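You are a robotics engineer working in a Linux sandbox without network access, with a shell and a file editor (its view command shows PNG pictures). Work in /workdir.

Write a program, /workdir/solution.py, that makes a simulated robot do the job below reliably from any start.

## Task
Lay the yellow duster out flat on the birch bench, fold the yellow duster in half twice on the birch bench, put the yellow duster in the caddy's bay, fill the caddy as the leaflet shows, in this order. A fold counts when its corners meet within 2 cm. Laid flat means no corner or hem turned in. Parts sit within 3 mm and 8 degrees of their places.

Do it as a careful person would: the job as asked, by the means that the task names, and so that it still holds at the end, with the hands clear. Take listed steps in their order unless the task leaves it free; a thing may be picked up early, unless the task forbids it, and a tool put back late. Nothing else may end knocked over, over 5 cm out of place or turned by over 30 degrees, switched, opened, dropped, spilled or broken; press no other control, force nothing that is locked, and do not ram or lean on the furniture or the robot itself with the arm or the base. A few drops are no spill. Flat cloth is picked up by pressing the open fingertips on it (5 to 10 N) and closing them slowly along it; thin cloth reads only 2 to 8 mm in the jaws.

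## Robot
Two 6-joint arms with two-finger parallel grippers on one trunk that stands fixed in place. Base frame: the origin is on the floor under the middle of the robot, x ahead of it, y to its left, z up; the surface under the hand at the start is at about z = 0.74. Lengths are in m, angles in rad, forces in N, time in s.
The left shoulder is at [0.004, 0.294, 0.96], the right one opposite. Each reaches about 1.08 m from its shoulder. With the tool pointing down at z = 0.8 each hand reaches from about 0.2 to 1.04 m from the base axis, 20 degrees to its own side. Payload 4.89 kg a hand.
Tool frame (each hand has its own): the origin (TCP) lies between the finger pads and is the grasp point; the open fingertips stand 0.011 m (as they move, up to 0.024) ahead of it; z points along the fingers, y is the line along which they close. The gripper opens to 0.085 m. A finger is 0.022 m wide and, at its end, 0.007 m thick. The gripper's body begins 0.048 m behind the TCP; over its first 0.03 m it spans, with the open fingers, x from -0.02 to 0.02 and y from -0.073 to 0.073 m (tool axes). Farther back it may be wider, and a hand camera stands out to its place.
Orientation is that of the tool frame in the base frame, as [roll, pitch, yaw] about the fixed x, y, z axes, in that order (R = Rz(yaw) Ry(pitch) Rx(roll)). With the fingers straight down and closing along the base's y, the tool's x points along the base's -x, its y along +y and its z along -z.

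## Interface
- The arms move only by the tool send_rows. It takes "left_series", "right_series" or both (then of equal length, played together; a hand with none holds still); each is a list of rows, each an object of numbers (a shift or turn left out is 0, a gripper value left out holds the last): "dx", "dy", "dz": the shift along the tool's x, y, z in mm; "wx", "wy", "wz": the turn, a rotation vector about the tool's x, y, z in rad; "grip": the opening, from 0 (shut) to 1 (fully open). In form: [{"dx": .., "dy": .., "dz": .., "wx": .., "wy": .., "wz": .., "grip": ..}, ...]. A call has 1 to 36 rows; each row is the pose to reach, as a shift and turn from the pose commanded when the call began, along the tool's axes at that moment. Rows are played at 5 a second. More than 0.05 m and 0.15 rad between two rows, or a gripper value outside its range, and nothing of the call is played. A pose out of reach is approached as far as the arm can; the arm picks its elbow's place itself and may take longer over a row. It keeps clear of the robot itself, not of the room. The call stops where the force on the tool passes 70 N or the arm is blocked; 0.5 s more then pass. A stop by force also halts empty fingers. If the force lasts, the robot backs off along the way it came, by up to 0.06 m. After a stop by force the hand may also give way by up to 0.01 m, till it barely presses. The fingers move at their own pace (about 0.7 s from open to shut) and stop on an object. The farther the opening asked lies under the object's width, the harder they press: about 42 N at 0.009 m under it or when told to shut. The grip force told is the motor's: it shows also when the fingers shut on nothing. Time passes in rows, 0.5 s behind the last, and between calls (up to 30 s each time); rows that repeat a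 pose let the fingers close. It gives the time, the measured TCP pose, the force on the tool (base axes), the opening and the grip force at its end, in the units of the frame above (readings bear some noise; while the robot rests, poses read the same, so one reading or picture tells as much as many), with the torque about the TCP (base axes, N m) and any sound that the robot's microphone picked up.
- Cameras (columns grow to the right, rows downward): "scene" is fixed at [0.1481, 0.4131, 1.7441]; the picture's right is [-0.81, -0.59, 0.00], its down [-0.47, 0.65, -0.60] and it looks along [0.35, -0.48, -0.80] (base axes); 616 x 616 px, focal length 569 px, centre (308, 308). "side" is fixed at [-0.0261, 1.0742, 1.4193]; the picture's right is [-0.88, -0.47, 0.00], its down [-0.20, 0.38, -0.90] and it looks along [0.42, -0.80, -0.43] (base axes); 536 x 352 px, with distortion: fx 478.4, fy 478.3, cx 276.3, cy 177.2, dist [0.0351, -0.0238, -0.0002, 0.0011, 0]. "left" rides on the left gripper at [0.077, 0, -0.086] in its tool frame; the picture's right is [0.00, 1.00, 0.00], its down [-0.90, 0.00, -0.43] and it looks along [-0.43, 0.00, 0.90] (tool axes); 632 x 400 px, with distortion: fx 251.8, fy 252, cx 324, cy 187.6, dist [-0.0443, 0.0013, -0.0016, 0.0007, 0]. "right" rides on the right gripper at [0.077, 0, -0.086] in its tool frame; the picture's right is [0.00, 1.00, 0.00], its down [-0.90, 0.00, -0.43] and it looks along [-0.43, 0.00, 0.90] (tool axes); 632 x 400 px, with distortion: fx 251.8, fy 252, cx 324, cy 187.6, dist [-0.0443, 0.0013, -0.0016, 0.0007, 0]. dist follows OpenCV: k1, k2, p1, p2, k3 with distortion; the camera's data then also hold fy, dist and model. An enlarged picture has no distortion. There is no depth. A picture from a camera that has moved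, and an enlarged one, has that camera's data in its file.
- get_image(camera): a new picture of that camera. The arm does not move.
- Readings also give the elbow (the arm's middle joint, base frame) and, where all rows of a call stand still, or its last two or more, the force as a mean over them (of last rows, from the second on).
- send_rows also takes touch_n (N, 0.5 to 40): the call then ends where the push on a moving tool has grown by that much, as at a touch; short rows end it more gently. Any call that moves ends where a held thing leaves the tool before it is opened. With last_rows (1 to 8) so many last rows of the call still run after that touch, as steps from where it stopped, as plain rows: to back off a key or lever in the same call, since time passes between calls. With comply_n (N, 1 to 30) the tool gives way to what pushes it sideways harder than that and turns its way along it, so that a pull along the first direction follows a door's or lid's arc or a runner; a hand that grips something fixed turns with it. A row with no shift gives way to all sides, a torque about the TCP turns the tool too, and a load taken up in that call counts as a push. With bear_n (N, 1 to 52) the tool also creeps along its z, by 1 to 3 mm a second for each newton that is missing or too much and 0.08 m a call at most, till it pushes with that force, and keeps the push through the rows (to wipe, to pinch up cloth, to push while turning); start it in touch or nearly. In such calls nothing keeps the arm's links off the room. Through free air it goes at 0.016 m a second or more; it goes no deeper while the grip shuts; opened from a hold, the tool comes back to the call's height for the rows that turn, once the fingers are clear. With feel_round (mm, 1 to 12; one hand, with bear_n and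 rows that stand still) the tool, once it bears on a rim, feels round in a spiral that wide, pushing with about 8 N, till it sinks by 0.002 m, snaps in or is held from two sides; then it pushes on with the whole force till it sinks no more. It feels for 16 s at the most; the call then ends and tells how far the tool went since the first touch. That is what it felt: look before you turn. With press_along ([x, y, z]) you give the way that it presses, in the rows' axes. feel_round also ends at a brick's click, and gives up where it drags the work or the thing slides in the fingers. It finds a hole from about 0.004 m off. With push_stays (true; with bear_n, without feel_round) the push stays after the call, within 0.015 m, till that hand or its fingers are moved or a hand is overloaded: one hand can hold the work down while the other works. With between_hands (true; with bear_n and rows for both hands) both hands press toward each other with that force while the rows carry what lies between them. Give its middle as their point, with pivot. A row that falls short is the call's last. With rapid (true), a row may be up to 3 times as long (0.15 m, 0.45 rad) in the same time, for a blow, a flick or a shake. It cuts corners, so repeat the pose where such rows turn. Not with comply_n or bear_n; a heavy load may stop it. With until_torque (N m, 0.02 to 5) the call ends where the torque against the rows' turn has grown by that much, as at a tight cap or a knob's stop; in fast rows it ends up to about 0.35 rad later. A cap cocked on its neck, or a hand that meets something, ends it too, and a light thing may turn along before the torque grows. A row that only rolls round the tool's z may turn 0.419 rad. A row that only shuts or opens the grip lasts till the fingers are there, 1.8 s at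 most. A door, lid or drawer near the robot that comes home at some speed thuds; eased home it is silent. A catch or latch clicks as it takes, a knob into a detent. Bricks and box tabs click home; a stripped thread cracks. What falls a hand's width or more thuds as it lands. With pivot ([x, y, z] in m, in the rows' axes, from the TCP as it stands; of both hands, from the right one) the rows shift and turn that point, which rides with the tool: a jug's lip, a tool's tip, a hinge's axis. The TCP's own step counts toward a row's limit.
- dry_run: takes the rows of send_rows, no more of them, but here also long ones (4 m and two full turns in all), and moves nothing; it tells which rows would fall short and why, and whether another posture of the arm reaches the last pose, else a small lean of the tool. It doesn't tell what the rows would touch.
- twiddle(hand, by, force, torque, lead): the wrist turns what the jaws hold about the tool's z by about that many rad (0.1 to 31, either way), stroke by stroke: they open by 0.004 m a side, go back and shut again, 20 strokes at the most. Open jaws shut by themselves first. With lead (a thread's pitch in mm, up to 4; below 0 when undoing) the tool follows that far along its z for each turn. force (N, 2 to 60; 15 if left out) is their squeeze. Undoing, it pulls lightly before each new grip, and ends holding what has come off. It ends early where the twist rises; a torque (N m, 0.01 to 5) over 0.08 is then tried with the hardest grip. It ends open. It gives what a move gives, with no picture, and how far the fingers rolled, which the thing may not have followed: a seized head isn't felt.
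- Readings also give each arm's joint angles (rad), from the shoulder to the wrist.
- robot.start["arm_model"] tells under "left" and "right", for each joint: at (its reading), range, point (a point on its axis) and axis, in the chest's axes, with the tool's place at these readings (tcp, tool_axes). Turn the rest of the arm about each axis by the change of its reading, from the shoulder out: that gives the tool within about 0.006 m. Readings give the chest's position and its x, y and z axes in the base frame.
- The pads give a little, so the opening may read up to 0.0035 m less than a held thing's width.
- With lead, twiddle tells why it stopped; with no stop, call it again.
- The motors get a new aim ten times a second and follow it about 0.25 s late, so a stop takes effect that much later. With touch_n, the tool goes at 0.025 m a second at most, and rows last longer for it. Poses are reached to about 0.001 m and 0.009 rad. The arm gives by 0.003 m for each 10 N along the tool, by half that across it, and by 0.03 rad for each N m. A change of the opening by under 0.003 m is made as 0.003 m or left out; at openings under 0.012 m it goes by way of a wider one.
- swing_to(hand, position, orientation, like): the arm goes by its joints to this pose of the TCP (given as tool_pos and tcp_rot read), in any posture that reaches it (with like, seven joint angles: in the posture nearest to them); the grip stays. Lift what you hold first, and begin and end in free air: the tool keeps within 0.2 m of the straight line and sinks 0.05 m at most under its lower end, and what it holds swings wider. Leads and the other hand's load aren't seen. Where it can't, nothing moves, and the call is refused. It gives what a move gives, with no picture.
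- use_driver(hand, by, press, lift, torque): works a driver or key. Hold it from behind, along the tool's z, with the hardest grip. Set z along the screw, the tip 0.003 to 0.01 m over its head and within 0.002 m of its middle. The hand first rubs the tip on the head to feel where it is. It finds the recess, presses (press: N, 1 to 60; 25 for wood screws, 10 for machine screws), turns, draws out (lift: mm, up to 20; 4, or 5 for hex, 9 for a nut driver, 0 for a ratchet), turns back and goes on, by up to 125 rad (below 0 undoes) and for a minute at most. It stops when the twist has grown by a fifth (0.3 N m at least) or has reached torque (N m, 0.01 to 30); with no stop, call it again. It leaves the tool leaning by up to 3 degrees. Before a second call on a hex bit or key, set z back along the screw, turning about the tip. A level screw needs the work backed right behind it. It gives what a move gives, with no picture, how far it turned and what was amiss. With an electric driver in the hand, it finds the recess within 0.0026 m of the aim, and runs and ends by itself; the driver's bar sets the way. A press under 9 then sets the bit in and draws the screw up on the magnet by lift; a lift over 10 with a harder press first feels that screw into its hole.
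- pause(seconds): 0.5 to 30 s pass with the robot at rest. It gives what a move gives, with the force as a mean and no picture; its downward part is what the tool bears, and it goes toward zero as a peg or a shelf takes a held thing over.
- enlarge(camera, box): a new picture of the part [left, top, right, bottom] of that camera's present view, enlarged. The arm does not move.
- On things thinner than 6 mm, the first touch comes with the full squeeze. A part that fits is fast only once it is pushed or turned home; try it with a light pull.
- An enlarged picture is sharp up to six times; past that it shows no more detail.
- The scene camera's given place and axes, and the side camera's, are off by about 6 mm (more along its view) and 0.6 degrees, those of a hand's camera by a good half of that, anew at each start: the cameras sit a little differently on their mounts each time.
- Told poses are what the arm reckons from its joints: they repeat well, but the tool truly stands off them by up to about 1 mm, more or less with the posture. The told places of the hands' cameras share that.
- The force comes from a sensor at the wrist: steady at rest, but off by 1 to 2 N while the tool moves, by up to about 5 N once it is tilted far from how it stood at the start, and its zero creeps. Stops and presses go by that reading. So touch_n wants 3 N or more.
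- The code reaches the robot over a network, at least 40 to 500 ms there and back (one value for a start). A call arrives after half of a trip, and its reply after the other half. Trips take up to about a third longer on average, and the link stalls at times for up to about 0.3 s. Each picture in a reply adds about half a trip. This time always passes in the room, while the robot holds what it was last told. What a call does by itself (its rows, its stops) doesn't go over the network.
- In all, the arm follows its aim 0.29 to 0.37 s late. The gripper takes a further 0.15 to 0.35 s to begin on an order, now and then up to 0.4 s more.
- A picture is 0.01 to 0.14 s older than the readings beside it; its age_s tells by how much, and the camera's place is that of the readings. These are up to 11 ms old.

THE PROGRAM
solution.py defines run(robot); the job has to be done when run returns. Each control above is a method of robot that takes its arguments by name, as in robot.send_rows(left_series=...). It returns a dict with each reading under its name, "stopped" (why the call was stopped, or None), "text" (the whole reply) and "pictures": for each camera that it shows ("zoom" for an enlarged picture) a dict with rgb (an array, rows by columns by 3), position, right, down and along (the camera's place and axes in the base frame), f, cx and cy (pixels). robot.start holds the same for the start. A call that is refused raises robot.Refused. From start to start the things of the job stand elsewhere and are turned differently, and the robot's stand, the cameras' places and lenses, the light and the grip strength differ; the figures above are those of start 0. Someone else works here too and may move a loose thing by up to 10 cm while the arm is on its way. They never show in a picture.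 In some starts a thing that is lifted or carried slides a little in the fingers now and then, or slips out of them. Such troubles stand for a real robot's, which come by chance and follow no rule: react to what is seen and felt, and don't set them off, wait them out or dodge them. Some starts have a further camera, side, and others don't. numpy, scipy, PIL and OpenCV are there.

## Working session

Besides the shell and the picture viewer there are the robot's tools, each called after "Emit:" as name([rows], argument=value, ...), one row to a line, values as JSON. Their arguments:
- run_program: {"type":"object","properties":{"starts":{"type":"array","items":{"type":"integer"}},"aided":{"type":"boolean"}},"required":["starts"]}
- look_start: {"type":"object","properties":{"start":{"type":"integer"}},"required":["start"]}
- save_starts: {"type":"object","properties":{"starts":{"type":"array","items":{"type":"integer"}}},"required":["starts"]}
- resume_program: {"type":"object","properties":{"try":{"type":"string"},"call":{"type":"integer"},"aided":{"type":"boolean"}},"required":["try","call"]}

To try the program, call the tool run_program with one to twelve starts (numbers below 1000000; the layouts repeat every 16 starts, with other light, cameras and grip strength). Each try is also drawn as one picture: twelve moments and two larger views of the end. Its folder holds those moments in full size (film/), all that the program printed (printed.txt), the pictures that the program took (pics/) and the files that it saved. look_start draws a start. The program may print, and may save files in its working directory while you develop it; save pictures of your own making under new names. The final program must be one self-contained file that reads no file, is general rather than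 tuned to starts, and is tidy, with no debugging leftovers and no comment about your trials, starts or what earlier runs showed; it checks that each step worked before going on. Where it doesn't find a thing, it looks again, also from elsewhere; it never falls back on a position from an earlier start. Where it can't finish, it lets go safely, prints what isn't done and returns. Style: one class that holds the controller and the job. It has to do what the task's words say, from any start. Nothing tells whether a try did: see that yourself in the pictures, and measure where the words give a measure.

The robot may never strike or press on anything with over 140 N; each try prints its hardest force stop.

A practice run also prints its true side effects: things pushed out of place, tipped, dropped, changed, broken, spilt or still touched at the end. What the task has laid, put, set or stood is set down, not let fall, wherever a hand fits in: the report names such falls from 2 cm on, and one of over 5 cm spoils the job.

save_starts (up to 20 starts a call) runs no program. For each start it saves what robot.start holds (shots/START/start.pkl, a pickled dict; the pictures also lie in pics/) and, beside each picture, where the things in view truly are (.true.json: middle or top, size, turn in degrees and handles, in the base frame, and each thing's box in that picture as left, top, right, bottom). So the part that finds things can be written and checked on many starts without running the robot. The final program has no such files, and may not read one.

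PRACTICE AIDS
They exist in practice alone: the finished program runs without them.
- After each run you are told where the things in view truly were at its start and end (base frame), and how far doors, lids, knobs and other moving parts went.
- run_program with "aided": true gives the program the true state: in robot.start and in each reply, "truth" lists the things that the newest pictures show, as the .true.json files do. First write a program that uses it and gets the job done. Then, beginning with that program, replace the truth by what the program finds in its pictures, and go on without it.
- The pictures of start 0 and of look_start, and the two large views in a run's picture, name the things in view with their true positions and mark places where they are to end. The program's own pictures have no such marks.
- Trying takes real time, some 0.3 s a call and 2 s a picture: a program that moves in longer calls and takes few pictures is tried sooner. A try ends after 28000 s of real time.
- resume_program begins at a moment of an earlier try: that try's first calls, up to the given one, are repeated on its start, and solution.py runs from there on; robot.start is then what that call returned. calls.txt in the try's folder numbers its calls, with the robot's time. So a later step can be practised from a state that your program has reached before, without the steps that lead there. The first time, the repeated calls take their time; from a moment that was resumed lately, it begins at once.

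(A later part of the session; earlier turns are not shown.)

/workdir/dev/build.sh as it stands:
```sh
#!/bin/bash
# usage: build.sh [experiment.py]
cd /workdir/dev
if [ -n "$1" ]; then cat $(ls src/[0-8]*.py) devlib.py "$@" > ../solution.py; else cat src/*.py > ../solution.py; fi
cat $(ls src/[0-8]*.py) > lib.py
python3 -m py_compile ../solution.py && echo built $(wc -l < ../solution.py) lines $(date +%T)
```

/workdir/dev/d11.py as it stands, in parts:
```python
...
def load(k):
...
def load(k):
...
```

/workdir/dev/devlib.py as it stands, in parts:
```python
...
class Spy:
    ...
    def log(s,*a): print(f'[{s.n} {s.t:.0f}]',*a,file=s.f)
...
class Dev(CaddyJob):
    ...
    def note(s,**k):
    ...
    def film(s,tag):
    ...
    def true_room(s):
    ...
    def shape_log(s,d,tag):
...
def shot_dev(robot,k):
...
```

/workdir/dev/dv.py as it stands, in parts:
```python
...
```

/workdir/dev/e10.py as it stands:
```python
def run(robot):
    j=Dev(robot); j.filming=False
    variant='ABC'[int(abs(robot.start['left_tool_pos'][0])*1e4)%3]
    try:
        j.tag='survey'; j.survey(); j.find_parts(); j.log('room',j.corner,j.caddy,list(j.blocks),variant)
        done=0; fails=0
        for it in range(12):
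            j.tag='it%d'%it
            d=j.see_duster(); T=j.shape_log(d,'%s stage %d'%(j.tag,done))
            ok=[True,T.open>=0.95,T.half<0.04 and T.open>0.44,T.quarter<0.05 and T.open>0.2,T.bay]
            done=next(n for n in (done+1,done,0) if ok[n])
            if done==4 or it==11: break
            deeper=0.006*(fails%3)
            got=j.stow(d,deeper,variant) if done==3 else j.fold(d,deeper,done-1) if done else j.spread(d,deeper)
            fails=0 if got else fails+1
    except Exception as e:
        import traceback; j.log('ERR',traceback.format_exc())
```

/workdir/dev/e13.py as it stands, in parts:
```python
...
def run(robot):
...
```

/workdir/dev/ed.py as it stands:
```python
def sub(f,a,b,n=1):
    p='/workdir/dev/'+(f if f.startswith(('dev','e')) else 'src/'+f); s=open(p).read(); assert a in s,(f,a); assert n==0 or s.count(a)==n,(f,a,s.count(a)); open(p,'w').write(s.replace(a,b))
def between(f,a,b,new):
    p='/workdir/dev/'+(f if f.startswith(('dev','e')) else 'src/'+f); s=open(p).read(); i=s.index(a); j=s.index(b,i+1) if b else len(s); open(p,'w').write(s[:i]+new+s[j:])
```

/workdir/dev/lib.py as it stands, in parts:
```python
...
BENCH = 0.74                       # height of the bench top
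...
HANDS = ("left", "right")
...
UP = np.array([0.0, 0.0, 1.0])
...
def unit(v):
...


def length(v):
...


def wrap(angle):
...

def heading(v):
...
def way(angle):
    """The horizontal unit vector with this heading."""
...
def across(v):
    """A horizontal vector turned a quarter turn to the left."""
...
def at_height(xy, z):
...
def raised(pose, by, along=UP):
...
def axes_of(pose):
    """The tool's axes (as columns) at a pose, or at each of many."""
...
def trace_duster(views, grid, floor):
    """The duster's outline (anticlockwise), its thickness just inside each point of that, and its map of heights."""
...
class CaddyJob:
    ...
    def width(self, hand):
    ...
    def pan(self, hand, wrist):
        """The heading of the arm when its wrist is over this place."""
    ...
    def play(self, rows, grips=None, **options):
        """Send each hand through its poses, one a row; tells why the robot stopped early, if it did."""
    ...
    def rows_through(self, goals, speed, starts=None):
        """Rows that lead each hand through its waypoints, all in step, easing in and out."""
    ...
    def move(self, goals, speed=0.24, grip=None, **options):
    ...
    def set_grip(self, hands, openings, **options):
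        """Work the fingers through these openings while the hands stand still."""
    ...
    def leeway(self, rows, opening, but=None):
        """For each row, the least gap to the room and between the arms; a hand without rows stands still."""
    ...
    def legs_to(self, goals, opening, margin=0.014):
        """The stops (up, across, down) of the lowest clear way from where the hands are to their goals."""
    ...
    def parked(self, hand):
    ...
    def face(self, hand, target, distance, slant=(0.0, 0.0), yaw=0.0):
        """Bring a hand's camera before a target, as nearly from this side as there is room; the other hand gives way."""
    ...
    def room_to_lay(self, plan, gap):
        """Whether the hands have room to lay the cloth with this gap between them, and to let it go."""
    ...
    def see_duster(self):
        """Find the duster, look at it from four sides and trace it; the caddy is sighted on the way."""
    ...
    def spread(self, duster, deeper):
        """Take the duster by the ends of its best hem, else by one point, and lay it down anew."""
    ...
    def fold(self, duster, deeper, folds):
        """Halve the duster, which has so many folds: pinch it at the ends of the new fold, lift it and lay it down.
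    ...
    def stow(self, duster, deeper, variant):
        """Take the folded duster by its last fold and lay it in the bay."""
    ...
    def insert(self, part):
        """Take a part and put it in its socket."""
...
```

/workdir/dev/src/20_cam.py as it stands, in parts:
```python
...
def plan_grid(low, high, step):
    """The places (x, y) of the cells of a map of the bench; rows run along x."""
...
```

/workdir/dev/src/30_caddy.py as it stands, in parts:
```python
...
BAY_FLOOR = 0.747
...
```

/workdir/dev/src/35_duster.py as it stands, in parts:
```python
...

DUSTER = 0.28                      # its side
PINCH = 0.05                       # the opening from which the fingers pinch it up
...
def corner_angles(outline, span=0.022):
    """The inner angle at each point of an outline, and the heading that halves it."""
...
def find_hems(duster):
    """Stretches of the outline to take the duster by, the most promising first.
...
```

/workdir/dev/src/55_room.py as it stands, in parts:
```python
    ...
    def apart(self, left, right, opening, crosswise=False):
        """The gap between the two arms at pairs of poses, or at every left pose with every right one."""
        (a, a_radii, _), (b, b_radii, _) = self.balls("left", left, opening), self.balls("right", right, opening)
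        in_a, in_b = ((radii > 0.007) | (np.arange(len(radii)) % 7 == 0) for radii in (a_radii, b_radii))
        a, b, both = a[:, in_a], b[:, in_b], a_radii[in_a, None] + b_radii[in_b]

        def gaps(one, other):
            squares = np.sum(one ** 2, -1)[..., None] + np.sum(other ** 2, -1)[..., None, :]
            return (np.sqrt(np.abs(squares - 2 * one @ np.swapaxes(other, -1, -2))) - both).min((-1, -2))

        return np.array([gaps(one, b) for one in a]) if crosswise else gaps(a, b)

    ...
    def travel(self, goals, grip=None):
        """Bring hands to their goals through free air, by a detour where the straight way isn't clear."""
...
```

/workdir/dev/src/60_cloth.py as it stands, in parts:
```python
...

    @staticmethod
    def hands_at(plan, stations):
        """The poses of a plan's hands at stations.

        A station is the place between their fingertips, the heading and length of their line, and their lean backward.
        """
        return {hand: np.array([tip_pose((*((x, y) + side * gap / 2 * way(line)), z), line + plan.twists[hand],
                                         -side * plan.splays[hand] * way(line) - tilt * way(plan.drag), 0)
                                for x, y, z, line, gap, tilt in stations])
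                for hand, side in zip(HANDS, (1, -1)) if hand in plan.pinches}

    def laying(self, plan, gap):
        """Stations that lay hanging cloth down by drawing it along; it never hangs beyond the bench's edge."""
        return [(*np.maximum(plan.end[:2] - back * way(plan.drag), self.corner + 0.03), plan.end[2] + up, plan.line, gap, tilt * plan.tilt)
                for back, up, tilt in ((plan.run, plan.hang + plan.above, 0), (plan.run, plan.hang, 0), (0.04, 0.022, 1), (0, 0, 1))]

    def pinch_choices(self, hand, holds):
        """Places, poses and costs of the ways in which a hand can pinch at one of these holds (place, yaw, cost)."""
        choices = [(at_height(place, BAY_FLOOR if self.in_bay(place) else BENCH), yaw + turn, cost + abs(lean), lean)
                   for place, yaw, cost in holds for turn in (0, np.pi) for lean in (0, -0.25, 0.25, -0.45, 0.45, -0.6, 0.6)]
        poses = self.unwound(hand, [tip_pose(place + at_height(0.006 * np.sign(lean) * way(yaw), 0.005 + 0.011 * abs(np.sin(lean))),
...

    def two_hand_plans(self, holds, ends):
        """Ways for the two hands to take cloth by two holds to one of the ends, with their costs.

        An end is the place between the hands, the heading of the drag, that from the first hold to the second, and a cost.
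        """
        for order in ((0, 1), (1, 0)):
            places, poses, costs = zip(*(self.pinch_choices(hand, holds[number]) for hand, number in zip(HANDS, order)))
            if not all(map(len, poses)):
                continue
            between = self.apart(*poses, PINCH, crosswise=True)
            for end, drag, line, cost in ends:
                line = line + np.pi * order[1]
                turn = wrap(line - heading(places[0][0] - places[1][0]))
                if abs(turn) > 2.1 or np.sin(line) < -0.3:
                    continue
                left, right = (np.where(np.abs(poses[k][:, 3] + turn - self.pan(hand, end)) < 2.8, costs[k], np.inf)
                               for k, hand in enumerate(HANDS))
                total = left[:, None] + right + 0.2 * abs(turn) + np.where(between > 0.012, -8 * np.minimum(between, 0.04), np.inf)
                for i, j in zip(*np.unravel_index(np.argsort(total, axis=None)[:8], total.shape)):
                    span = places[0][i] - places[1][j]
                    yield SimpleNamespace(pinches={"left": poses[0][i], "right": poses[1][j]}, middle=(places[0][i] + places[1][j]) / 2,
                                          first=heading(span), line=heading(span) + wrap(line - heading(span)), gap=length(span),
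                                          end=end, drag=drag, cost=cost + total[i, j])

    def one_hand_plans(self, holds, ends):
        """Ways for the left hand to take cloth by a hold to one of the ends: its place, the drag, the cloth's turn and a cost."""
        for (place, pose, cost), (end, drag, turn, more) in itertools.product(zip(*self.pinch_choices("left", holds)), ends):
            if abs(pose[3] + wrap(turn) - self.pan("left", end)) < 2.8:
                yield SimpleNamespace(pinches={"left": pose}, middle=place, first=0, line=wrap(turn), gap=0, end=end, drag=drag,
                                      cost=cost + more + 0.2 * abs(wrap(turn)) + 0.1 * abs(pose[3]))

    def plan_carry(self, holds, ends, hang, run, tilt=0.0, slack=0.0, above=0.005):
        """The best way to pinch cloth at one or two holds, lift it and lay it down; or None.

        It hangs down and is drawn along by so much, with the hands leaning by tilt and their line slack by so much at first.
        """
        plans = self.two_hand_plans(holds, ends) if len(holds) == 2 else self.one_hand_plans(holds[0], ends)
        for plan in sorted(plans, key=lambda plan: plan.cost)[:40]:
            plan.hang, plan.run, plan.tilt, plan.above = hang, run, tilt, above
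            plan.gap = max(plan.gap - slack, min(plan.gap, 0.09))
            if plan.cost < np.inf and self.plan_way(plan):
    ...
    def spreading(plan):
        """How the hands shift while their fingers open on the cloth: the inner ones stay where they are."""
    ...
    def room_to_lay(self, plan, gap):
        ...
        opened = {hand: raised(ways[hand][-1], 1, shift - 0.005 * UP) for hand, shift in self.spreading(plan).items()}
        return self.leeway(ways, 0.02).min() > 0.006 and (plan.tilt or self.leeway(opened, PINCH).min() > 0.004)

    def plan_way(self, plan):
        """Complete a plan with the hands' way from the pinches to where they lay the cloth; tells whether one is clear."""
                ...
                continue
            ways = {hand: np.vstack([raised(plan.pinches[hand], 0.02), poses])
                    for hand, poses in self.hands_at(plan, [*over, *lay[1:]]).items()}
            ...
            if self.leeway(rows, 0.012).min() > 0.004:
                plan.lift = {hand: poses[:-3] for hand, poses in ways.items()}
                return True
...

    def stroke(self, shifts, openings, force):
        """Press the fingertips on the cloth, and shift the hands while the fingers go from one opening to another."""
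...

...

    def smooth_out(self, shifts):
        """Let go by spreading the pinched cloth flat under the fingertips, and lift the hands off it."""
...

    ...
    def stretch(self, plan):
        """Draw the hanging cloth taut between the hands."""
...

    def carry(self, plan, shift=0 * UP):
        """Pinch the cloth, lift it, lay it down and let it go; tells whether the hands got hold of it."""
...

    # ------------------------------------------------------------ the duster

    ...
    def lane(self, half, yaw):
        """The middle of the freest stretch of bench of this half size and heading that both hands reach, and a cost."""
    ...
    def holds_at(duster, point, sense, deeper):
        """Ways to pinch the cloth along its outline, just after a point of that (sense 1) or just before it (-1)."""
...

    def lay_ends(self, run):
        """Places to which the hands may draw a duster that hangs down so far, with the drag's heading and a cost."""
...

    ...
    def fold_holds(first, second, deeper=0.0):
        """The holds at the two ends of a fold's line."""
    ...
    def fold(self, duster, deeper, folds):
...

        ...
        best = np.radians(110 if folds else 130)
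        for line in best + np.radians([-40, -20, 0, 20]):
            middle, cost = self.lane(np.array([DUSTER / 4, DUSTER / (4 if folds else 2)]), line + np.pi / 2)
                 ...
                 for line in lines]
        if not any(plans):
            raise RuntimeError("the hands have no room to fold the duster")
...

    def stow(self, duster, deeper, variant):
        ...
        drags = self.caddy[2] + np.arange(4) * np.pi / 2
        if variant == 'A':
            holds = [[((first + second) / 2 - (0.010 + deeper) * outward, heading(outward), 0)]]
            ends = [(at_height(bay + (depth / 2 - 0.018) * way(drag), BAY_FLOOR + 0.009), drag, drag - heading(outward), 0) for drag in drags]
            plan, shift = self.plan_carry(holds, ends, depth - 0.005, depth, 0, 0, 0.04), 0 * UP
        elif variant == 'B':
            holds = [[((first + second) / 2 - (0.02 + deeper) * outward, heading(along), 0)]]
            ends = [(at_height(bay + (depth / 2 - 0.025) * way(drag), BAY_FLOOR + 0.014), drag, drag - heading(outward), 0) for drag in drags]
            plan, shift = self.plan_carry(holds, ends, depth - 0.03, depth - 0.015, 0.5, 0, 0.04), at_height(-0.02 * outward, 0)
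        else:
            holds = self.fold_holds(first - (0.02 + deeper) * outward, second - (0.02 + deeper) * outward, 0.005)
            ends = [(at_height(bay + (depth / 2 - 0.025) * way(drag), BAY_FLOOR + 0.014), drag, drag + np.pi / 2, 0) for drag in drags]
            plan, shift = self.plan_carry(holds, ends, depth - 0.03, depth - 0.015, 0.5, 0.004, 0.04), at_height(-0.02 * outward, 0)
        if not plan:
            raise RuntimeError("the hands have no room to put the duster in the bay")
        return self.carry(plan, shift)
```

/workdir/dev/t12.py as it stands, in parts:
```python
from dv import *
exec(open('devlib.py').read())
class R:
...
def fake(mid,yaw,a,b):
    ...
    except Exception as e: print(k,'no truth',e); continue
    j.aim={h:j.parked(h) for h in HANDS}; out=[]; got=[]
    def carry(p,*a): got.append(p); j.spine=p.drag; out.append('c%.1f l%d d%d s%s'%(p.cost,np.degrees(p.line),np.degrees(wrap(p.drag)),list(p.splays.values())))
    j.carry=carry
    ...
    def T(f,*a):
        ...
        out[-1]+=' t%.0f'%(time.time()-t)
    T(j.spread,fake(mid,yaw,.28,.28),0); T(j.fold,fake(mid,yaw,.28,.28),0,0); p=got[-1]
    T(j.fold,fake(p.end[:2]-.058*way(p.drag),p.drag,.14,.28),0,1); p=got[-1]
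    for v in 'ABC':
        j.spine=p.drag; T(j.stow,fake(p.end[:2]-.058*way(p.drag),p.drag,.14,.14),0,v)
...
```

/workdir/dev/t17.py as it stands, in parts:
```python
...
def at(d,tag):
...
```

View /workdir/start0/pics/000_side.png

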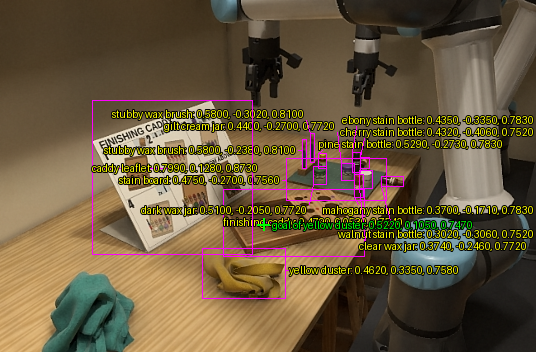

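```bash
cd /workdir/dev; cat src/20_cam.py src/27_room.py; cat > t18.py <<'E'
from t17 import *
import cProfile,pstats
j,D,W=at('023_start99','it5'); got=[]; j.carry=lambda p,*a:got.append(p)
lo,hi=D.outline.min(0)-.025,D.outline.max(0)+.025
def f():
    t=time.time(); trace_duster(W[-4:],plan_grid(lo,hi,.001),BENCH); print('trace',time.time()-t); t=time.time(); j.spread(D,0); print('plan',time.time()-t)
    t=time.time(); j.legs_to({h:raised(p,.06) for h,p in got[0].pinches.items()},.05); print('legs',time.time()-t)
    t=time.time(); [j.room_to_lay(got[0],g) for g in np.arange(.1,.35,.01)]; print('stretch',time.time()-t)
    j.travel=lambda *a:0
    t=time.time(); j.face('left',at_height(j.duster,BENCH),.4,np.array([.27,0])); print('face',time.time()-t)
cProfile.run('f()','/tmp/p'); pstats.Stats('/tmp/p').sort_stats('tottime').print_stats(12)
E
python3 t18.py 2>&1 | cut -c1-150; python3 -c "import numpy; numpy.show_config()" | grep -i -E "name|thread" | head; env | grep -i thread
```

```text
# ---------------------------------------------------------------- pictures

def project(view, points):
    """Pixel places (column, row) of points in a view."""
    local = (np.asarray(points, float) - view.eye) @ view.axes.T
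    depth = np.maximum(local[..., 2], 1e-3)
    x, y = np.clip(local[..., 0] / depth, -2, 2), np.clip(local[..., 1] / depth, -2, 2)
    k1, k2, p1, p2, k3 = view.dist
    r2 = x * x + y * y
    gain = 1 + r2 * (k1 + r2 * (k2 + r2 * k3))
    u = x * gain + 2 * p1 * x * y + p2 * (r2 + 2 * x * x)
    v = y * gain + p1 * (r2 + 2 * y * y) + 2 * p2 * x * y
    return np.stack([u * view.focal[0], v * view.focal[1]], -1) + view.centre


def sample(image, pixels):
    """An image's values at pixel places, zero outside of it."""
    flat = np.asarray(pixels, np.float32).reshape(-1, 2)
    count = len(flat)
    grid = np.resize(flat, (count // 1024 + 1, 1024, 2))
    values = cv2.remap(image, grid, None, cv2.INTER_LINEAR).reshape((-1,) + image.shape[2:])
    return values[:count].reshape(np.shape(pixels)[:-1] + image.shape[2:])


def plan_grid(low, high, step):
    """The places (x, y) of the cells of a map of the bench; rows run along x."""
    return np.stack(np.meshgrid(np.arange(low[0], high[0], step), np.arange(low[1], high[1], step), indexing="ij"), -1)


def tones(rgb):
    """Log brightness, redness (red over green) and yellowness (green over blue) of colours."""
    logs = np.log(np.asarray(rgb, np.float32) + 4)
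    return np.stack([logs.mean(-1), logs[..., 0] - logs[..., 1], logs[..., 1] - logs[..., 2]], -1)


def height_map(views, grid, heights):
    """For each cell of a map, the height at which the grain of the surface agrees best between views, and how well."""
    greys = [np.log(view.rgb.astype(np.float32).sum(-1) + 12) for view in views]
    scores = []
    for height in heights:
        grains = []
        for view, grey in zip(views, greys):
            grain = sample(grey, project(view, at_height(grid, height)))
            grain = cv2.GaussianBlur(grain, (0, 0), 0.6) - cv2.GaussianBlur(grain, (0, 0), 2.0)
            grains.append(grain / np.sqrt(cv2.GaussianBlur(grain * grain, (0, 0), 2.2) + 1e-7))
        products = np.sum(grains, 0) ** 2 - np.sum(np.square(grains), 0)
        scores.append(cv2.GaussianBlur(products / (len(views) * (len(views) - 1)), (0, 0), 3.0))
    weights = np.exp(25 * (scores - np.max(scores, 0))) * (np.abs(heights[:, None, None] - heights[np.argmax(scores, 0)]) < 0.003)
    return np.tensordot(heights, weights, 1) / weights.sum(0), np.max(scores, 0)


def mounted(view, mount):
    """The view with its camera shifted and turned by the mount's error, in the camera's axes."""
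    axes = Rotation.from_rotvec(mount[3:]).as_matrix() @ view.told_axes
    return SimpleNamespace(**{**vars(view), "eye": view.told_eye + mount[:3] @ view.told_axes, "axes": axes})


def view_from(picture):
    left, _, right = np.linalg.svd(np.array([picture["right"], picture["down"], picture["along"]], float))
    return SimpleNamespace(rgb=np.ascontiguousarray(picture["rgb"]), told_eye=np.array(picture["position"], float),
                           told_axes=left @ right, focal=(picture["f"], picture.get("fy", picture["f"])),
                           centre=np.array([picture["cx"], picture["cy"]]) - 0.5,
                           dist=np.array(picture.get("dist", np.zeros(5)), float))


# ---------------------------------------------------------------- the room

BOARD_TOP = 0.75
BOARD_HALF = (0.135, 0.1)
HOLDER = ((0.105, 0.0), (0.016, 0.05, 0.032))      # the brushes' holder on the board: middle and half size
LEAFLET = (0.193, 0.42, 0.265)                     # it leans back from its front edge


def find_corner(views):
    """The bench's near right corner, by the steps in tone along its front edge and its two ends."""
    def steps(places, normal):
        found = []
        for view in views:
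            inner, outer = (project(view, at_height(places + side * np.array(normal), BENCH)) for side in (0.005, -0.005))
            seen = (sample(view.clear, inner) == 255) & (sample(view.clear, outer) == 255)
            step = (tones(sample(view.rgb, inner)) - tones(sample(view.rgb, outer))) @ (1, 0, 3)
            found.append(np.where(seen, np.clip(step, -0.25, 0.25), np.nan))
        return ndimage.gaussian_filter1d(average(np.concatenate(found, 1), 1), 2.5)

    front = plan_grid((0.15, -0.55), (0.5, 0.55), 0.002)
    x = front[np.argmax(steps(front[:, ::3], (1, 0))), 0, 0]
    end = plan_grid((x + 0.02, -0.85), (x + 0.45, -0.45), 0.002).swapaxes(0, 1)[:, ::3]
    return np.array([x, end[np.argmax(steps(end, (0, 1)) + steps(end + (0, BENCH_SIZE[1]), (0, -1))), 0, 1]])


def find_rectangle(views, grid, paint, half, depth=1.0):
    """The pose (x, y, yaw) at which a rectangle's rim, from its front edge to some depth, fits a paint best, and how well."""
    share = np.float32(paint_map(views, grid, paint) - 0.5)
    cells = plan_grid((-80, -80), (81, 81), 1) * (grid[1, 0, 0] - grid[0, 0, 0])
    fits = []
    for yaw in np.radians(np.arange(-36, 37, 1.5)):
        local = turned(cells, -yaw)
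        beyond = (np.abs(local) - half).max(-1)
        kernel = np.float32(-np.tanh(beyond / 0.002) * (np.abs(beyond) < 0.015) * (local[..., 0] < depth - half[0]))
        scores = 2 * cv2.filter2D(share, -1, kernel, borderType=cv2.BORDER_CONSTANT) / np.abs(kernel).sum()
        fits.append((np.array([*grid[np.unravel_index(np.argmax(scores), scores.shape)][:2], yaw]), scores.max()))
    return max(fits, key=lambda fit: fit[1])


def find_leaflet(views, corner):
    """A hull round the standing leaflet, or None."""
    deep, wide, high = LEAFLET
    grid = at_height(plan_grid(corner + (0.2, 0.05), corner + (0.75, 1.25), 0.003), BENCH + 0.002)
    pose, fit = find_rectangle(views, grid, "white", (deep / 2, wide / 2), 0.015)
    profile = ((-deep / 2, -0.05), (-deep / 2, 0.005), (deep / 2 - 0.03, high), (deep / 2, high), (deep / 2, -0.05))
    points = [at_height(pose[:2] + turned((x, y), pose[2]), BENCH + z) for x, z in profile for y in (-wide / 2, wide / 2)]
    return spatial.ConvexHull(points) if fit > 0.6 else None


def find_shirt(views, corner):
    """A hull round the heaped shirt, or None."""
    grid = plan_grid(corner, corner + BENCH_SIZE, 0.004)
    cells = grid[largest_patch(ndimage.binary_opening(paint_map(views, at_height(grid, BENCH + 0.015), "shirt") > 0.6))]
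    if len(cells) < 700:
        return None
    rim = cells[np.argmax(cells @ way(np.arange(12) * np.pi / 6).T, 0)]
    points = [at_height(rim, BENCH - 0.05), at_height(rim, BENCH + 0.04), at_height((rim + rim.mean(0)) / 2, BENCH + 0.08)]
    return spatial.ConvexHull(np.vstack(points))


def largest_patch(mask):
    labels, count = ndimage.label(mask)
    return ndimage.binary_fill_holes(labels == 1 + np.argmax(np.bincount(labels.ravel())[1:])) if count else mask
trace 0.8273813724517822
plan 1.8244574069976807
legs 0.027367115020751953
stretch 0.18494081497192383
face 0.0025098323822021484
Thu Dec 24 20:06:16 2026    /tmp/p

         641961 function calls (641837 primitive calls) in 2.867 seconds

   Ordered by: internal time
   List reduced from 318 to 12 due to restriction <12>

   ncalls  tottime  percall  cumtime  percall filename:lineno(function)
    25676    0.947    0.000    0.947    0.000 {method 'reduce' of 'numpy.ufunc' objects}
      180    0.388    0.002    0.423    0.002 /workdir/dev/lib.py:181(project)
     2640    0.171    0.000    0.730    0.000 /workdir/dev/lib.py:172(cylinder_gap)
      376    0.149    0.000    0.169    0.000 /workdir/dev/lib.py:933(gaps)
      576    0.120    0.000    0.120    0.000 {GaussianBlur}
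     3657    0.098    0.000    0.129    0.000 /workdir/dev/lib.py:61(at_height)
      528    0.091    0.000    0.263    0.000 /workdir/dev/lib.py:167(hull_gap)
     1063    0.079    0.000    0.322    0.000 /workdir/dev/lib.py:159(box_gap)
      511    0.077    0.000    0.237    0.000 /workdir/dev/lib.py:125(arm_balls)
      180    0.058    0.000    0.058    0.000 {remap}


      "name": "gcc",
      "name": "cython",
      "name": "gcc",
      "name": "scipy-openblas",
      "openblas configuration": "OpenBLAS 0.3.30  USE64BITINT DYNAMIC_ARCH NO_AFFINITY Haswell MAX_THREADS=64",
      "name": "scipy-openblas",
      "openblas configuration": "OpenBLAS 0.3.30  USE64BITINT DYNAMIC_ARCH NO_AFFINITY Haswell MAX_THREADS=64",
numpy/__config__.py:155: UserWarning: Install `pyyaml` for better output
  warnings.warn("Install `pyyaml` for better output", stacklevel=1)
```

```bash
cd /workdir/dev; cp -r src src_bak1; grep -h "left the tool" ../runs/023_start*/calls.txt | head -2; cat > /tmp/p1.py <<'E'
import sys; sys.path.insert(0,'/workdir/dev')
from ed import *
sub('35_duster.py','DUSTER = 0.28 ','DUSTER = 0.275')
sub('55_room.py','''        in_a, in_b = ((radii > 0.007)''','''        for radii in (a_radii, b_radii):
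            radii[-21:-4] += 0.014          # the forearms and wrists have corners that the balls miss
        in_a, in_b = ((radii > 0.007)''')
between('60_cloth.py','    def laying(','    def pinch_choices','''    @staticmethod
    def laying(plan, gap):
        """The stations of a plan's course, each given by how far it is before and above the end, and by its lean."""
        return [(*(plan.end[:2] - back * way(plan.drag)), plan.end[2] + up, plan.line, gap, tilt) for back, up, tilt in plan.course]

    @staticmethod
    def course(hang, run, tilt=0.0, above=0.005):
        """The course on which cloth that hangs down so far is laid by drawing it along."""
        return [(run, hang + above, 0), (run, hang, 0), (0.04, 0.022, tilt), (0, 0, tilt)]

''')
between('60_cloth.py','    def two_hand_plans(','    @staticmethod\n    def spreading','''    def two_hand_plans(self, holds, ends):
        """Ways for the two hands to take cloth by two holds to one of the ends, with their costs.

        An end is the place between the hands, the heading of the drag, that from the first hold to the second, a course and
        a cost. While their fingers close the hands draw nearer, so as not to tug the cloth from under each other.
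        """
        for order in ((0, 1), (1, 0)):
            places, poses, costs = zip(*(self.pinch_choices(hand, holds[number]) for hand, number in zip(HANDS, order)))
            if not all(map(len, poses)):
                continue
            between = self.apart(*poses, PINCH, crosswise=True)
            for end, drag, line, course, cost in ends:
                line = line + np.pi * order[1]
                turn = wrap(line - heading(places[0][0] - places[1][0]))
                if abs(turn) > 2.1 or np.sin(line) < -0.3:
                    continue
                left, right = (np.where(np.abs(poses[k][:, 3] + turn - self.pan(hand, end)) < 2.8, costs[k], np.inf)
                               for k, hand in enumerate(HANDS))
                total = left[:, None] + right + 0.2 * abs(turn) + np.where(between > 0.008, -8 * np.minimum(between, 0.04), np.inf)
                for i, j in zip(*np.unravel_index(np.argsort(total, axis=None)[:8], total.shape)):
                    pinches, pair = {"left": poses[0][i], "right": poses[1][j]}, np.array([places[0][i], places[1][j]])
                    closing = at_height(across(way([pose[3] for pose in pinches.values()])), 0)
                    nearer = np.clip(length(pair[0] - pair[1]) / 2 - 0.04, 0, PINCH / 2)
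                    shifts = nearer * closing * np.sum(closing * unit(pair[::-1] - pair), 1, keepdims=True)
                    span = np.subtract(*(pair + shifts))
                    yield SimpleNamespace(pinches=pinches, shifts=dict(zip(HANDS, shifts)), middle=(pair + shifts).mean(0),
                                          first=heading(span), line=heading(span) + wrap(line - heading(span)), gap=length(span),
                                          end=end, drag=drag, course=course, cost=cost + total[i, j])

    def one_hand_plans(self, holds, ends):
        """Ways for the left hand to take cloth by a hold to one of the ends, whose heading here is the cloth's turn."""
        for (place, pose, cost), (end, drag, turn, course, more) in itertools.product(zip(*self.pinch_choices("left", holds)), ends):
            if abs(pose[3] + wrap(turn) - self.pan("left", end)) < 2.8:
                yield SimpleNamespace(pinches={"left": pose}, shifts={"left": 0 * UP}, middle=place, first=0, line=wrap(turn), gap=0,
                                      end=end, drag=drag, course=course, cost=cost + more + 0.2 * abs(wrap(turn)) + 0.1 * abs(pose[3]))

    def plan_carry(self, holds, ends):
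        """The best way to pinch cloth at one or two holds, lift it and lay it down; or None."""
        plans = self.two_hand_plans(holds, ends) if len(holds) == 2 else self.one_hand_plans(holds[0], ends)
        return next((plan for plan in sorted(plans, key=lambda plan: plan.cost)[:60] if plan.cost < np.inf and self.plan_way(plan)), None)

''')
sub('60_cloth.py','(plan.tilt or self.leeway','(plan.course[-1][2] or self.leeway')
sub('60_cloth.py','''            ways = {hand: np.vstack([raised(plan.pinches[hand], 0.02), poses])''','''            ways = {hand: np.vstack([raised(plan.pinches[hand], 1, plan.shifts[hand] + 0.03 * UP), poses])''')
sub('60_cloth.py','poses[:-3] for','poses[:1 + len(over)] for')
between('60_cloth.py','    def stroke(','    def smooth_out','''    def stroke(self, shifts, openings, force, wait=3):
        """Press the fingertips on the cloth, and shift the hands while the fingers go from one opening to another."""
        progress = np.array([0] * wait + [*np.linspace(0, 1, 9), 1, 1])
        rows = {hand: [raised(self.aim[hand], share, shift) for share in [0, *progress[:-1]]]
                for hand, shift in shifts.items()}
        return self.play(rows, np.interp(progress, (0, 1), openings), bear_n=force)

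    def pinch(self, plan):
        """Press the open fingertips on the cloth, close them along it and lift it a little; tells whether all hands hold some."""
        hands = list(plan.pinches)
        self.travel({hand: raised(pose, 0.06) for hand, pose in plan.pinches.items()}, PINCH)
        self.move(plan.pinches, 0.08)
        self.stroke(plan.shifts, (PINCH, 0), 5.5, 6)
        low, first = dict(self.aim), [self.width(hand) for hand in hands]
        lost = self.move({hand: [raised(low[hand], 0.012), *[raised(low[hand], 0.03)] * 2] for hand in hands}, 0.03)
        self.log('pinched', first, [self.width(hand) for hand in hands], lost)
        if not lost and all(self.width(hand) > 0.0006 for hand in hands):
            return True
        self.move({hand: raised(low[hand], 0.002) for hand in hands}, 0.06)
        self.smooth_out({hand: -shift for hand, shift in plan.shifts.items()})
        return False

    def follow(self, goals, speed):
        """Lead the hands through their waypoints to the end, even if one of them loses the cloth on the way."""
        rows = self.rows_through(goals, speed)
        while stopped := self.play(rows):
            if "left the tool" not in stopped:
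                raise RuntimeError(f"the arms were stopped: {stopped}")
            row = np.argmin(sum(length(poses - self.aim[hand]) for hand, poses in rows.items()))
            rows = {hand: poses[row:] for hand, poses in rows.items()}

''')
between('60_cloth.py','    def carry(','    # ------------------------------------------------------------ the duster','''    def shake(self, plan):
        top = self.hands_at(plan, self.laying(plan, plan.gap - 0.01)[:1])
        sways = {'1': [0.03, 0.03, -0.03, -0.03] * 2 + [0.03, 0.03], '2': [0.07, -0.07] * 5}[self.variant[1]]
        forward = at_height(way(plan.drag), 0)
        base = {hand: raised(poses[0], 1, 0.04 * UP + (0.07 if 'E' in self.variant else 0.02) * forward) for hand, poses in top.items()}
        self.follow(base, 0.14)
        self.film('before')
        self.play({hand: [raised(pose, sway, forward) for sway in [*sways, 0]] for hand, pose in base.items()}, rapid=True)
        self.film('swing')
        self.play({hand: [self.aim[hand]] * 8 for hand in base})
        self.film('after')
        self.follow(self.hands_at(plan, self.laying(plan, plan.gap)[:1]), 0.1)

    def carry(self, plan):
        """Pinch the cloth, lift it, lay it down and let it go; tells whether the hands got hold of it."""
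        hands = list(plan.pinches)
        self.note(pinches=plan.pinches, **getattr(plan, 'notes', {}))
        self.log('plan', 'cost', plan.cost, 'splay', plan.splays, 'first', plan.first, 'line', plan.line, 'drag', plan.drag, plan.end, len(plan.course))
        if not self.pinch(plan):
            return False
        self.follow(plan.lift, 0.14)
        if len(hands) == 2 and all(self.width(hand) > 0.0006 for hand in hands):
            self.stretch(plan)
            if self.variant[0] == 'S' and hasattr(plan, 'notes'):
                self.shake(plan)
        self.log('hang', [self.width(hand) for hand in hands])
        self.follow(self.hands_at(plan, self.laying(plan, plan.gap)[1:]), 0.12)
        self.duster, self.spine = plan.end[:2] - 0.4 * min(plan.course[0][0], DUSTER) * way(plan.drag), plan.drag
        if plan.course[-1][2]:
            self.set_grip(hands, [0.016] * 3)
            self.move({hand: raised(self.aim[hand], -0.05, axes_of(self.aim[hand])[:, 2]) for hand in hands}, 0.06)
        else:
            self.smooth_out(self.spreading(plan))
        return True

''')
between('60_cloth.py','    def lay_ends(','    @staticmethod\n    def fold_holds','''    def lay_ends(self, hang):
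        """Places to which the hands may draw a duster that hangs down so far, with the drag's heading, a course and a cost."""
        run = hang + 0.02
        lanes = [(*self.lane(np.array([run, DUSTER + 0.02]) / 2, yaw), yaw) for yaw in np.arange(-0.45, 0.46, 0.15)]
        middle, _, yaw = min(lanes, key=lambda lane: lane[1] + 0.5 * abs(lane[2]))
        ends = []
        for drag, short in itertools.product((yaw, yaw + np.pi), (0, 0.03, 0.06)):
            end = at_height(middle + (run / 2 - 0.015 - short) * way(drag), BENCH + 0.006)
            to_edge = (end[0] - self.corner[0]) / np.cos(drag)
            overhang = self.corner[0] + 0.02 - end[0] + run * np.cos(drag)
            if 'E' in self.variant and to_edge > 0:
                back = to_edge + 0.02 + DUSTER / 2 * abs(np.tan(drag))
                course = [(back, hang + 0.01, 0.4), (back, 0.1, 0.4), (back - 0.1, 0.045, 0.2), (0.04, 0.022, 0), (0, 0, 0)]
                ends.append((end, drag, course, 15 * short + 20 * max(overhang, 0) - 1.5))
            ends.append((end, drag, self.course(hang, min(run, to_edge - 0.03) if to_edge > 0 else run), 15 * short + 20 * max(overhang, 0)))
        return ends

    def spread(self, duster, deeper):
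        """Take the duster by the ends of its best hem, else by one point, and lay it down anew."""
        for score, first, last in find_hems(duster)[:10]:
            hang = np.hypot(DUSTER - 0.015, max(DUSTER - length(duster.outline[last] - duster.outline[first]), 0))
            plan = self.plan_carry([self.holds_at(duster, first, 1, deeper), self.holds_at(duster, last, -1, deeper)],
                                   [(end, drag, drag + np.pi / 2, *rest) for end, drag, *rest in self.lay_ends(hang)])
            self.log('hem', round(score, 3), duster.outline[[first, last]].round(3).tolist(), plan and plan.cost)
            if plan:
                plan.notes = dict(hem=[(duster.outline[first],), (duster.outline[last],)])
                return self.carry(plan)
        angles, inward = corner_angles(duster.outline)
        ends = self.lay_ends(0.34)
        for point in np.argsort(angles + 30 * duster.thickness)[::4]:
            plan = self.plan_carry([self.holds_at(duster, point, 1, deeper) + self.holds_at(duster, point, -1, deeper)],
                                   [(end, drag, drag + np.pi - inward[point], *rest) for end, drag, *rest in ends])
            if plan:
                return self.carry(plan)
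        raise RuntimeError("the duster lies where no hand can take it")

''')
between('60_cloth.py','        for line in best + np.radians','        if not any(plans)','''        course = self.course(DUSTER / 2, DUSTER / 2 + 0.022, 0.6, 0.01)
        for line in best + np.radians([-40, -20, 0, 20]):
            middle, cost = self.lane(np.array([DUSTER / 4, DUSTER / (4 if folds else 2)]), line + np.pi / 2)
            ends += [(at_height(middle + (DUSTER / 4 - 0.012) * way(drag), BENCH + 0.012), drag, line + turn, course, cost + 0.8 * abs(line - best))
                     for drag in (line - np.pi / 2, line + np.pi / 2) for turn in (0, np.pi)]
        plans = [self.plan_carry(self.fold_holds(*line, deeper + 0.003 * folds), ends) for line in lines]
        if folds and ('o' in self.variant or not any(plans)):
            along = heading(np.subtract(*lines[0]))
            plans = [self.plan_carry([[(lines[0].mean(0), along, 0)]], [(end, drag, line - along, *rest) for end, drag, line, *rest in ends])]
''')
between('60_cloth.py',"        if variant == 'A':",None,'''        if variant == 'A':
            holds = [[((first + second) / 2 - (0.010 + deeper) * outward, heading(outward), 0)]]
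            ends = [(at_height(bay + (depth / 2 - 0.018) * way(drag), BAY_FLOOR + 0.009), drag, drag - heading(outward), self.course(depth - 0.005, depth, 0, 0.04), 0) for drag in drags]
        elif variant == 'B':
            holds = [[((first + second) / 2 - (0.02 + deeper) * outward, heading(along), 0)]]
            ends = [(at_height(bay + (depth / 2 - 0.025) * way(drag), BAY_FLOOR + 0.014), drag, drag - heading(outward), self.course(depth - 0.03, depth - 0.015, 0.5, 0.04), 0) for drag in drags]
        else:
            holds = self.fold_holds(first - (0.02 + deeper) * outward, second - (0.02 + deeper) * outward, 0.005)
            ends = [(at_height(bay + (depth / 2 - 0.025) * way(drag), BAY_FLOOR + 0.014), drag, drag + np.pi / 2, self.course(depth - 0.03, depth - 0.015, 0.5, 0.04), 0) for drag in drags]
        plan = self.plan_carry(holds, ends)
        if not plan:
            raise RuntimeError("the hands have no room to put the duster in the bay")
        if variant != 'A':
            plan.shifts = dict.fromkeys(plan.pinches, at_height(-0.02 * outward, 0))
        return self.carry(plan)
''')
sub('e10.py',"variant='ABC'","j.variant='E'; variant='ABC'")
s=open('/workdir/dev/t12.py').read().replace("j.aim={h:j.parked","j.variant='E'; j.aim={h:j.parked").replace("'c%.1f l%d d%d s%s'%(p.cost,","'n%d c%.1f l%d d%d s%s'%(len(p.course),p.cost,"); open('/workdir/dev/t12.py','w').write(s)
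E
python3 /tmp/p1.py && ./build.sh e10.py && (python3 t12.py 0 1 2 3 4 5 6 7 > /tmp/a.txt & python3 t12.py 8 9 10 11 12 13 14 15 > /tmp/b.txt; wait; cat /tmp/a.txt /tmp/b.txt); grep -n "BAY_\|CADDY_" src/30_caddy.py | head
```

```text
built 1792 lines 20:07:52
0 lane [0.15 0.99] gap 0.015 -0.00 | n4 c0.1 l89 d-180 s[0.5, 0.45] t1 | n4 c2.1 l89 d-180 s[0.5, 0.25] t2 | n4 c2.0 l-70 d20 s[0, 0] t1 | n4 c0.1 l30 d50 s[0, 0] t0 | n4 c0.2 l30 d50 s[0, 0] t0 | n4 c0.1 l140 d50 s[0, 0.25] t0
1 lane [0.21 0.86] gap 0.050 -0.00 | n4 c-0.3 l90 d-180 s[0, 0.45] t1 | n4 c1.9 l90 d0 s[0, 0] t2 | n4 c2.0 l109 d-160 s[0.25, 0] t0 | n4 c0.1 l-23 d176 s[0, 0] t0 | n4 c0.2 l-23 d176 s[0, 0] t0 | n4 c0.0 l86 d176 s[0, 0.25] t0
2 lane [0.21 0.91] gap 0.043 -0.00 | n4 c-0.3 l90 d-180 s[0.25, 0.25] t1 | n4 c1.7 l109 d20 s[0, 0.45] t1 | n4 c2.2 l110 d20 s[0.25, 0.25] t0 | n4 c0.1 l-13 d6 s[0, 0] t0 | n4 c0.2 l-13 d6 s[0, 0] t0 | n4 c-0.0 l96 d6 s[0, 0.25] t0
3 lane [0.21 0.85] gap 0.050 -0.00 | n4 c-0.3 l90 d-180 s[0, 0.45] t1 | n4 c1.9 l90 d0 s[0, 0] t2 | n4 c2.0 l109 d-160 s[0.25, 0] t0 | n4 c0.1 l-21 d178 s[0, 0] t0 | n4 c0.2 l-21 d178 s[0, 0] t0 | n4 c0.0 l88 d178 s[0, 0.25] t0
4 lane [0.17 0.94] gap 0.029 -0.00 | n4 c-0.3 l90 d-180 s[0, 0.45] t1 | n4 c2.0 l90 d0 s[0, 0] t2 | n4 c2.6 l90 d0 s[0.25, 0.25] t1 | n4 c0.0 l5 d5 s[0, 0] t0 | n4 c0.2 l5 d5 s[0, 0] t0 | n4 c-0.0 l95 d5 s[0, 0.25] t0
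5 lane [0.21 0.9 ] gap 0.048 -0.00 | n4 c-0.3 l90 d-180 s[0, 0.45] t1 | n4 c2.0 l90 d0 s[0, 0.25] t1 | n4 c2.6 l90 d0 s[0.25, 0.25] t1 | n4 c0.0 l0 d0 s[0, 0] t0 | n4 c0.2 l0 d0 s[0, 0] t0 | n4 c-0.1 l90 d0 s[0, 0.25] t0
6 lane [0.23 0.9 ] gap 0.049 -0.15 | n4 c-0.3 l81 d171 s[0, 0.25] t1 | n4 c1.8 l110 d20 s[0, 0.45] t1 | n4 c2.3 l110 d20 s[0.25, 0.25] t0 | n4 c0.1 l-29 d-9 s[0, 0] t0 | n4 c0.2 l-29 d-9 s[0, 0] t0 | n4 c0.0 l80 d-9 s[0, 0.25] t0
7 lane [0.21 0.88] gap 0.050 -0.00 | n4 c-0.3 l90 d-180 s[0, 0.25] t1 | n4 c1.9 l90 d0 s[0, 0] t2 | n4 c2.2 l130 d-140 s[0, 0.25] t0 | n4 c0.2 l-43 d176 s[0, 0] t0 | n4 c0.2 l-43 d176 s[0, 0] t0 | n4 c0.1 l86 d176 s[0, 0.25] t0
8 lane [0.17 0.96] gap 0.024 -0.00 | n4 c-0.3 l89 d-180 s[0, 0] t1 | n4 c1.9 l89 d0 s[0, 0] t2 | n4 c2.0 l109 d20 s[0, 0.25] t0 | n4 c0.1 l-13 d6 s[0, 0] t0 | n4 c0.2 l-13 d6 s[0, 0] t0 | n4 c-0.0 l96 d6 s[0, 0.25] t0
9 lane [0.21 0.87] gap 0.050 -0.00 | n4 c-0.3 l90 d-180 s[0, 0.45] t1 | n4 c1.9 l90 d0 s[0, 0] t1 | n4 c2.3 l90 d0 s[0.25, 0] t1 | n4 c0.0 l2 d2 s[0, 0] t0 | n4 c0.2 l2 d2 s[0, 0] t0 | n4 c-0.0 l92 d2 s[0, 0.25] t0
10 lane [0.18 0.95] gap 0.025 -0.00 | n4 c-0.1 l90 d-180 s[0.5, 0.25] t1 | n4 c1.9 l90 d0 s[0, 0] t2 | n4 c2.3 l90 d0 s[0.25, 0] t0 | n4 c0.0 l-3 d-3 s[0, 0] t0 | n4 c0.2 l-3 d-3 s[0, 0] t0 | n4 c-0.0 l86 d-3 s[0, 0.25] t0
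11 lane [0.21 0.89] gap 0.046 -0.00 | n4 c-0.3 l90 d-180 s[0, 0.25] t1 | n4 c1.7 l109 d20 s[0, 0.45] t2 | n4 c2.2 l110 d20 s[0.25, 0.25] t0 | n4 c0.1 l-24 d-4 s[0, 0] t0 | n4 c0.2 l-24 d-4 s[0, 0] t0 | n4 c0.0 l85 d-4 s[0, 0.25] t0
12 lane [0.18 0.92] gap 0.033 -0.00 | n4 c-0.3 l90 d-180 s[0, 0.25] t1 | n4 c1.9 l90 d0 s[0, 0] t2 | n4 c2.3 l90 d0 s[0.25, 0] t0 | n4 c0.0 l4 d4 s[0, 0] t0 | n4 c0.2 l4 d4 s[0, 0] t0 | n4 c-0.0 l94 d4 s[0, 0.25] t0
13 lane [0.15 1.01] gap 0.008 -0.00 | n4 c-0.3 l90 d-180 s[0.25, 0.25] t1 | n4 c2.1 l90 d-180 s[0.5, 0.25] t2 | n4 c2.8 l90 d0 s[0.5, 0.25] t1 | n4 c0.1 l-35 d-35 s[0, 0] t0 | n4 c0.3 l-35 d-35 s[0, 0] t0 | n4 c0.1 l54 d-35 s[0, 0.25] t0
14 lane [0.21 0.87] gap 0.050 -0.00 | n4 c-0.3 l90 d-180 s[0, 0.25] t1 | n4 c1.8 l90 d0 s[0, 0] t2 | n4 c2.0 l109 d-160 s[0.25, 0.25] t0 | n4 c0.1 l-19 d-180 s[0, 0] t0 | n4 c0.2 l-19 d-180 s[0, 0] t0 | n4 c0.0 l90 d-180 s[0, 0.25] t0
15 lane [0.22 0.92] gap 0.043 -0.15 | n4 c-0.3 l81 d171 s[0, 0.25] t1 | n4 c2.0 l90 d0 s[0, 0.25] t2 | n4 c2.7 l90 d0 s[0.25, 0.25] t1 | n4 c0.0 l-8 d-8 s[0, 0] t0 | n4 c0.2 l-8 d-8 s[0, 0] t0 | n4 c-0.0 l81 d-8 s[0, 0.25] t0
6:CADDY_TOP = 0.769
7:CADDY_HALF = (0.100, 0.165)
8:BAY_MIDDLE = (0.0, 0.067)
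9:BAY_HALF = (0.094, 0.092)
10:BAY_FLOOR = 0.747
26:def on_caddy(caddy, local, z=CADDY_TOP):
40:    top = tones(sample(view.rgb, project(view, at_height(grid, CADDY_TOP))))
65:            return tones(sample(view.rgb, project(view, at_height(places, CADDY_TOP))))
84:            found.append((number, project(view, at_height(middle, CADDY_TOP))))
```

```bash
cd /workdir/dev; cat > /tmp/p2.py <<'E'
import sys; sys.path.insert(0,'/workdir/dev')
from ed import *
sub('60_cloth.py','''        for score, first, last in find_hems(duster)[:10]:
''','''        hems = [(score * (0.8 if 'E' in self.variant and unit(duster.outline[last] - duster.outline[first])[1] < -0.5 else 1), first, last)
                for score, first, last in find_hems(duster)]
        for score, first, last in sorted(hems, reverse=True)[:10]:
''')
s=open('/workdir/dev/t12.py').read().replace("T(j.spread,fake(mid,yaw,.28,.28),0);","T(j.spread,fake(mid,yaw,.28,.28),0)\n    if 'q' in os.environ: print(k,j.corner,out); continue\n   ").replace("from dv import *","from dv import *\nimport os"); open('/workdir/dev/t12.py','w').write(s)
E
python3 /tmp/p2.py && ./build.sh e10.py && (q=1 python3 t12.py 0 1 2 3 4 5 6 7 > /tmp/a.txt & q=1 python3 t12.py 8 9 10 11 12 13 14 15 > /tmp/b.txt; wait; cat /tmp/a.txt /tmp/b.txt)
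```

```text
built 1794 lines 20:08:32
0 [ 0.28  -0.585] ['n5 c-1.4 l90 d0 s[0, 0.25] t5']
1 [ 0.38  -0.585] ['n4 c0.6 l90 d-180 s[0, 0.6] t2']
2 [ 0.28  -0.585] ['n5 c-1.8 l90 d0 s[0, 0] t8']
3 [ 0.38  -0.585] ['n4 c0.6 l90 d-180 s[0, 0.6] t3']
4 [ 0.38  -0.635] ['n4 c0.6 l90 d-180 s[0, 0.6] t2']
5 [ 0.38  -0.585] ['n5 c-1.6 l90 d0 s[0, 0.25] t6']
6 [ 0.28  -0.585] ['n4 c1.2 l81 d171 s[0, 0.6] t3']
7 [ 0.33  -0.585] ['n4 c0.6 l90 d-180 s[0, 0.6] t3']
8 [ 0.33  -0.685] ['n4 c0.6 l90 d-180 s[0.25, 0.25] t2']
9 [ 0.38  -0.585] ['n4 c0.6 l90 d-180 s[0, 0.6] t2']
10 [ 0.28  -0.635] ['n5 c-1.7 l90 d0 s[0, 0] t6']
11 [ 0.28  -0.585] ['n5 c-1.8 l90 d0 s[0, 0] t8']
12 [ 0.38  -0.635] ['n4 c0.6 l90 d-180 s[0, 0.6] t2']
13 [ 0.33  -0.635] ['n5 c-1.1 l90 d0 s[0, 0.25] t6']
14 [ 0.38  -0.635] ['n4 c0.6 l90 d-180 s[0.25, 0.25] t3']
15 [ 0.33  -0.585] ['n5 c-1.8 l81 d-8 s[0, 0.25] t6']
```

```bash
cd /workdir/dev; sed -i 's/unit(duster.outline\[last\] - duster.outline\[first\])\[1\] < -0.5/unit(duster.outline[last] - duster.outline[first]).sum() < -0.3/' src/60_cloth.py; ./build.sh e10.py; cat > t19.py <<'E'
from t12 import *
import cProfile,pstats
j=Dev(R(2)); j.log=print; j.true_room(); j.variant='E'; j.aim={h:j.parked(h) for h in HANDS}; j.carry=lambda p:print(p.cost,p.end,p.course)
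mid,cost,yaw=min([(*j.lane(0.14,y),y) for y in np.arange(-.45,.46,.15)],key=lambda l:l[1]+.5*abs(l[2]))
o=j.plan_way
def pw(p):
    r=o(p); print(r,round(p.cost,2),p.end,len(p.course),p.twists,end=' ')
    p.splays=dict(left=0,right=.25); w=j.hands_at(p,j.laying(p,p.gap)); print(j.leeway(w,.02)); return r
j.plan_way=pw
j.spread(fake(mid,yaw,.275,.275),0)
E
python3 t19.py | cut -c1-260 | (head -8; tail -3)
```

```text
built 1794 lines 20:09:23
True -1.82 [0.595  0.3225 0.746 ] 5 {'left': np.float64(-1.5707963267948952), 'right': np.float64(1.5707963267948972)} [0.0485 0.0485 0.049  0.0491 0.0488]
hem 0.476 [[0.622, 0.185], [0.623, 0.46]] -1.8199999999999998
-1.8199999999999998 [0.595  0.3225 0.746 ] [(np.float64(0.3350000000000001), np.float64(0.27), 0.4), (np.float64(0.3350000000000001), 0.1, 0.4), (np.float64(0.23500000000000007), 0.045, 0.2), (0.04, 0.022, 0), (0, 0, 0)]
```

```bash
cd /workdir/dev; cat >> devlib.py <<'E'
def which_shot(robot):
    return next(k for k in range(16) if np.allclose(pickle.load(open(f'/workdir/shots/{k}/start.pkl','rb'))['pictures']['left']['position'],robot.start['pictures']['left']['position'],atol=3e-4))
E
cat > e14.py <<'E'
def run(robot):
    k=which_shot(robot); j=shot_dev(robot,k); j.variant,stow=dict(l.split(':') for l in open('/workdir/dev/queue.txt').read().split())[str(k)].split(',')
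    pickle.dump(dict(robot.start),open('start.pkl','wb'))
    try:
        j.log('VARIANT',j.variant,stow); j.move({h:j.parked(h) for h in HANDS})
        done=0; fails=0; N=8
        for it in range(N+1):
            j.tag='it%d'%it; j.filming=it in(1,2,3)
            d=j.see_duster(); T=j.shape_log(d,'%s stage %d'%(j.tag,done))
            ok=[True,T.open>=0.95,T.half<0.04 and T.open>0.44,T.quarter<0.05 and T.open>0.2,T.bay]
            done=next(n for n in (done+1,done,0) if ok[n])
            if done==4 or it==N: break
            deeper=0.006*(fails%3)
            got=j.stow(d,deeper,stow) if done==3 else j.fold(d,deeper,done-1) if done else j.spread(d,deeper)
            fails=0 if got else fails+1
    except Exception as e:
        import traceback; j.log('ERR',traceback.format_exc())
E
echo "0:E-,A 1:S1,B 2:E-o,C 3:S2,A 4:E-,B 5:S2Eo,A 7:S1o,C 8:E-o,B 10:S2E,C 13:E-o,A 14:S2o,B 15:S1E,A" > queue.txt; ./build.sh e14.py; python3 - <<'E'
import pickle,numpy as np
P=np.array([pickle.load(open(f'/workdir/shots/{k}/start.pkl','rb'))['pictures']['left']['position'] for k in range(16)])
D=np.abs(P[:,None]-P).max(-1)+np.eye(16); print(D.min())
E
```

```text
built 1796 lines 20:09:37
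0.0045999999999999375
```

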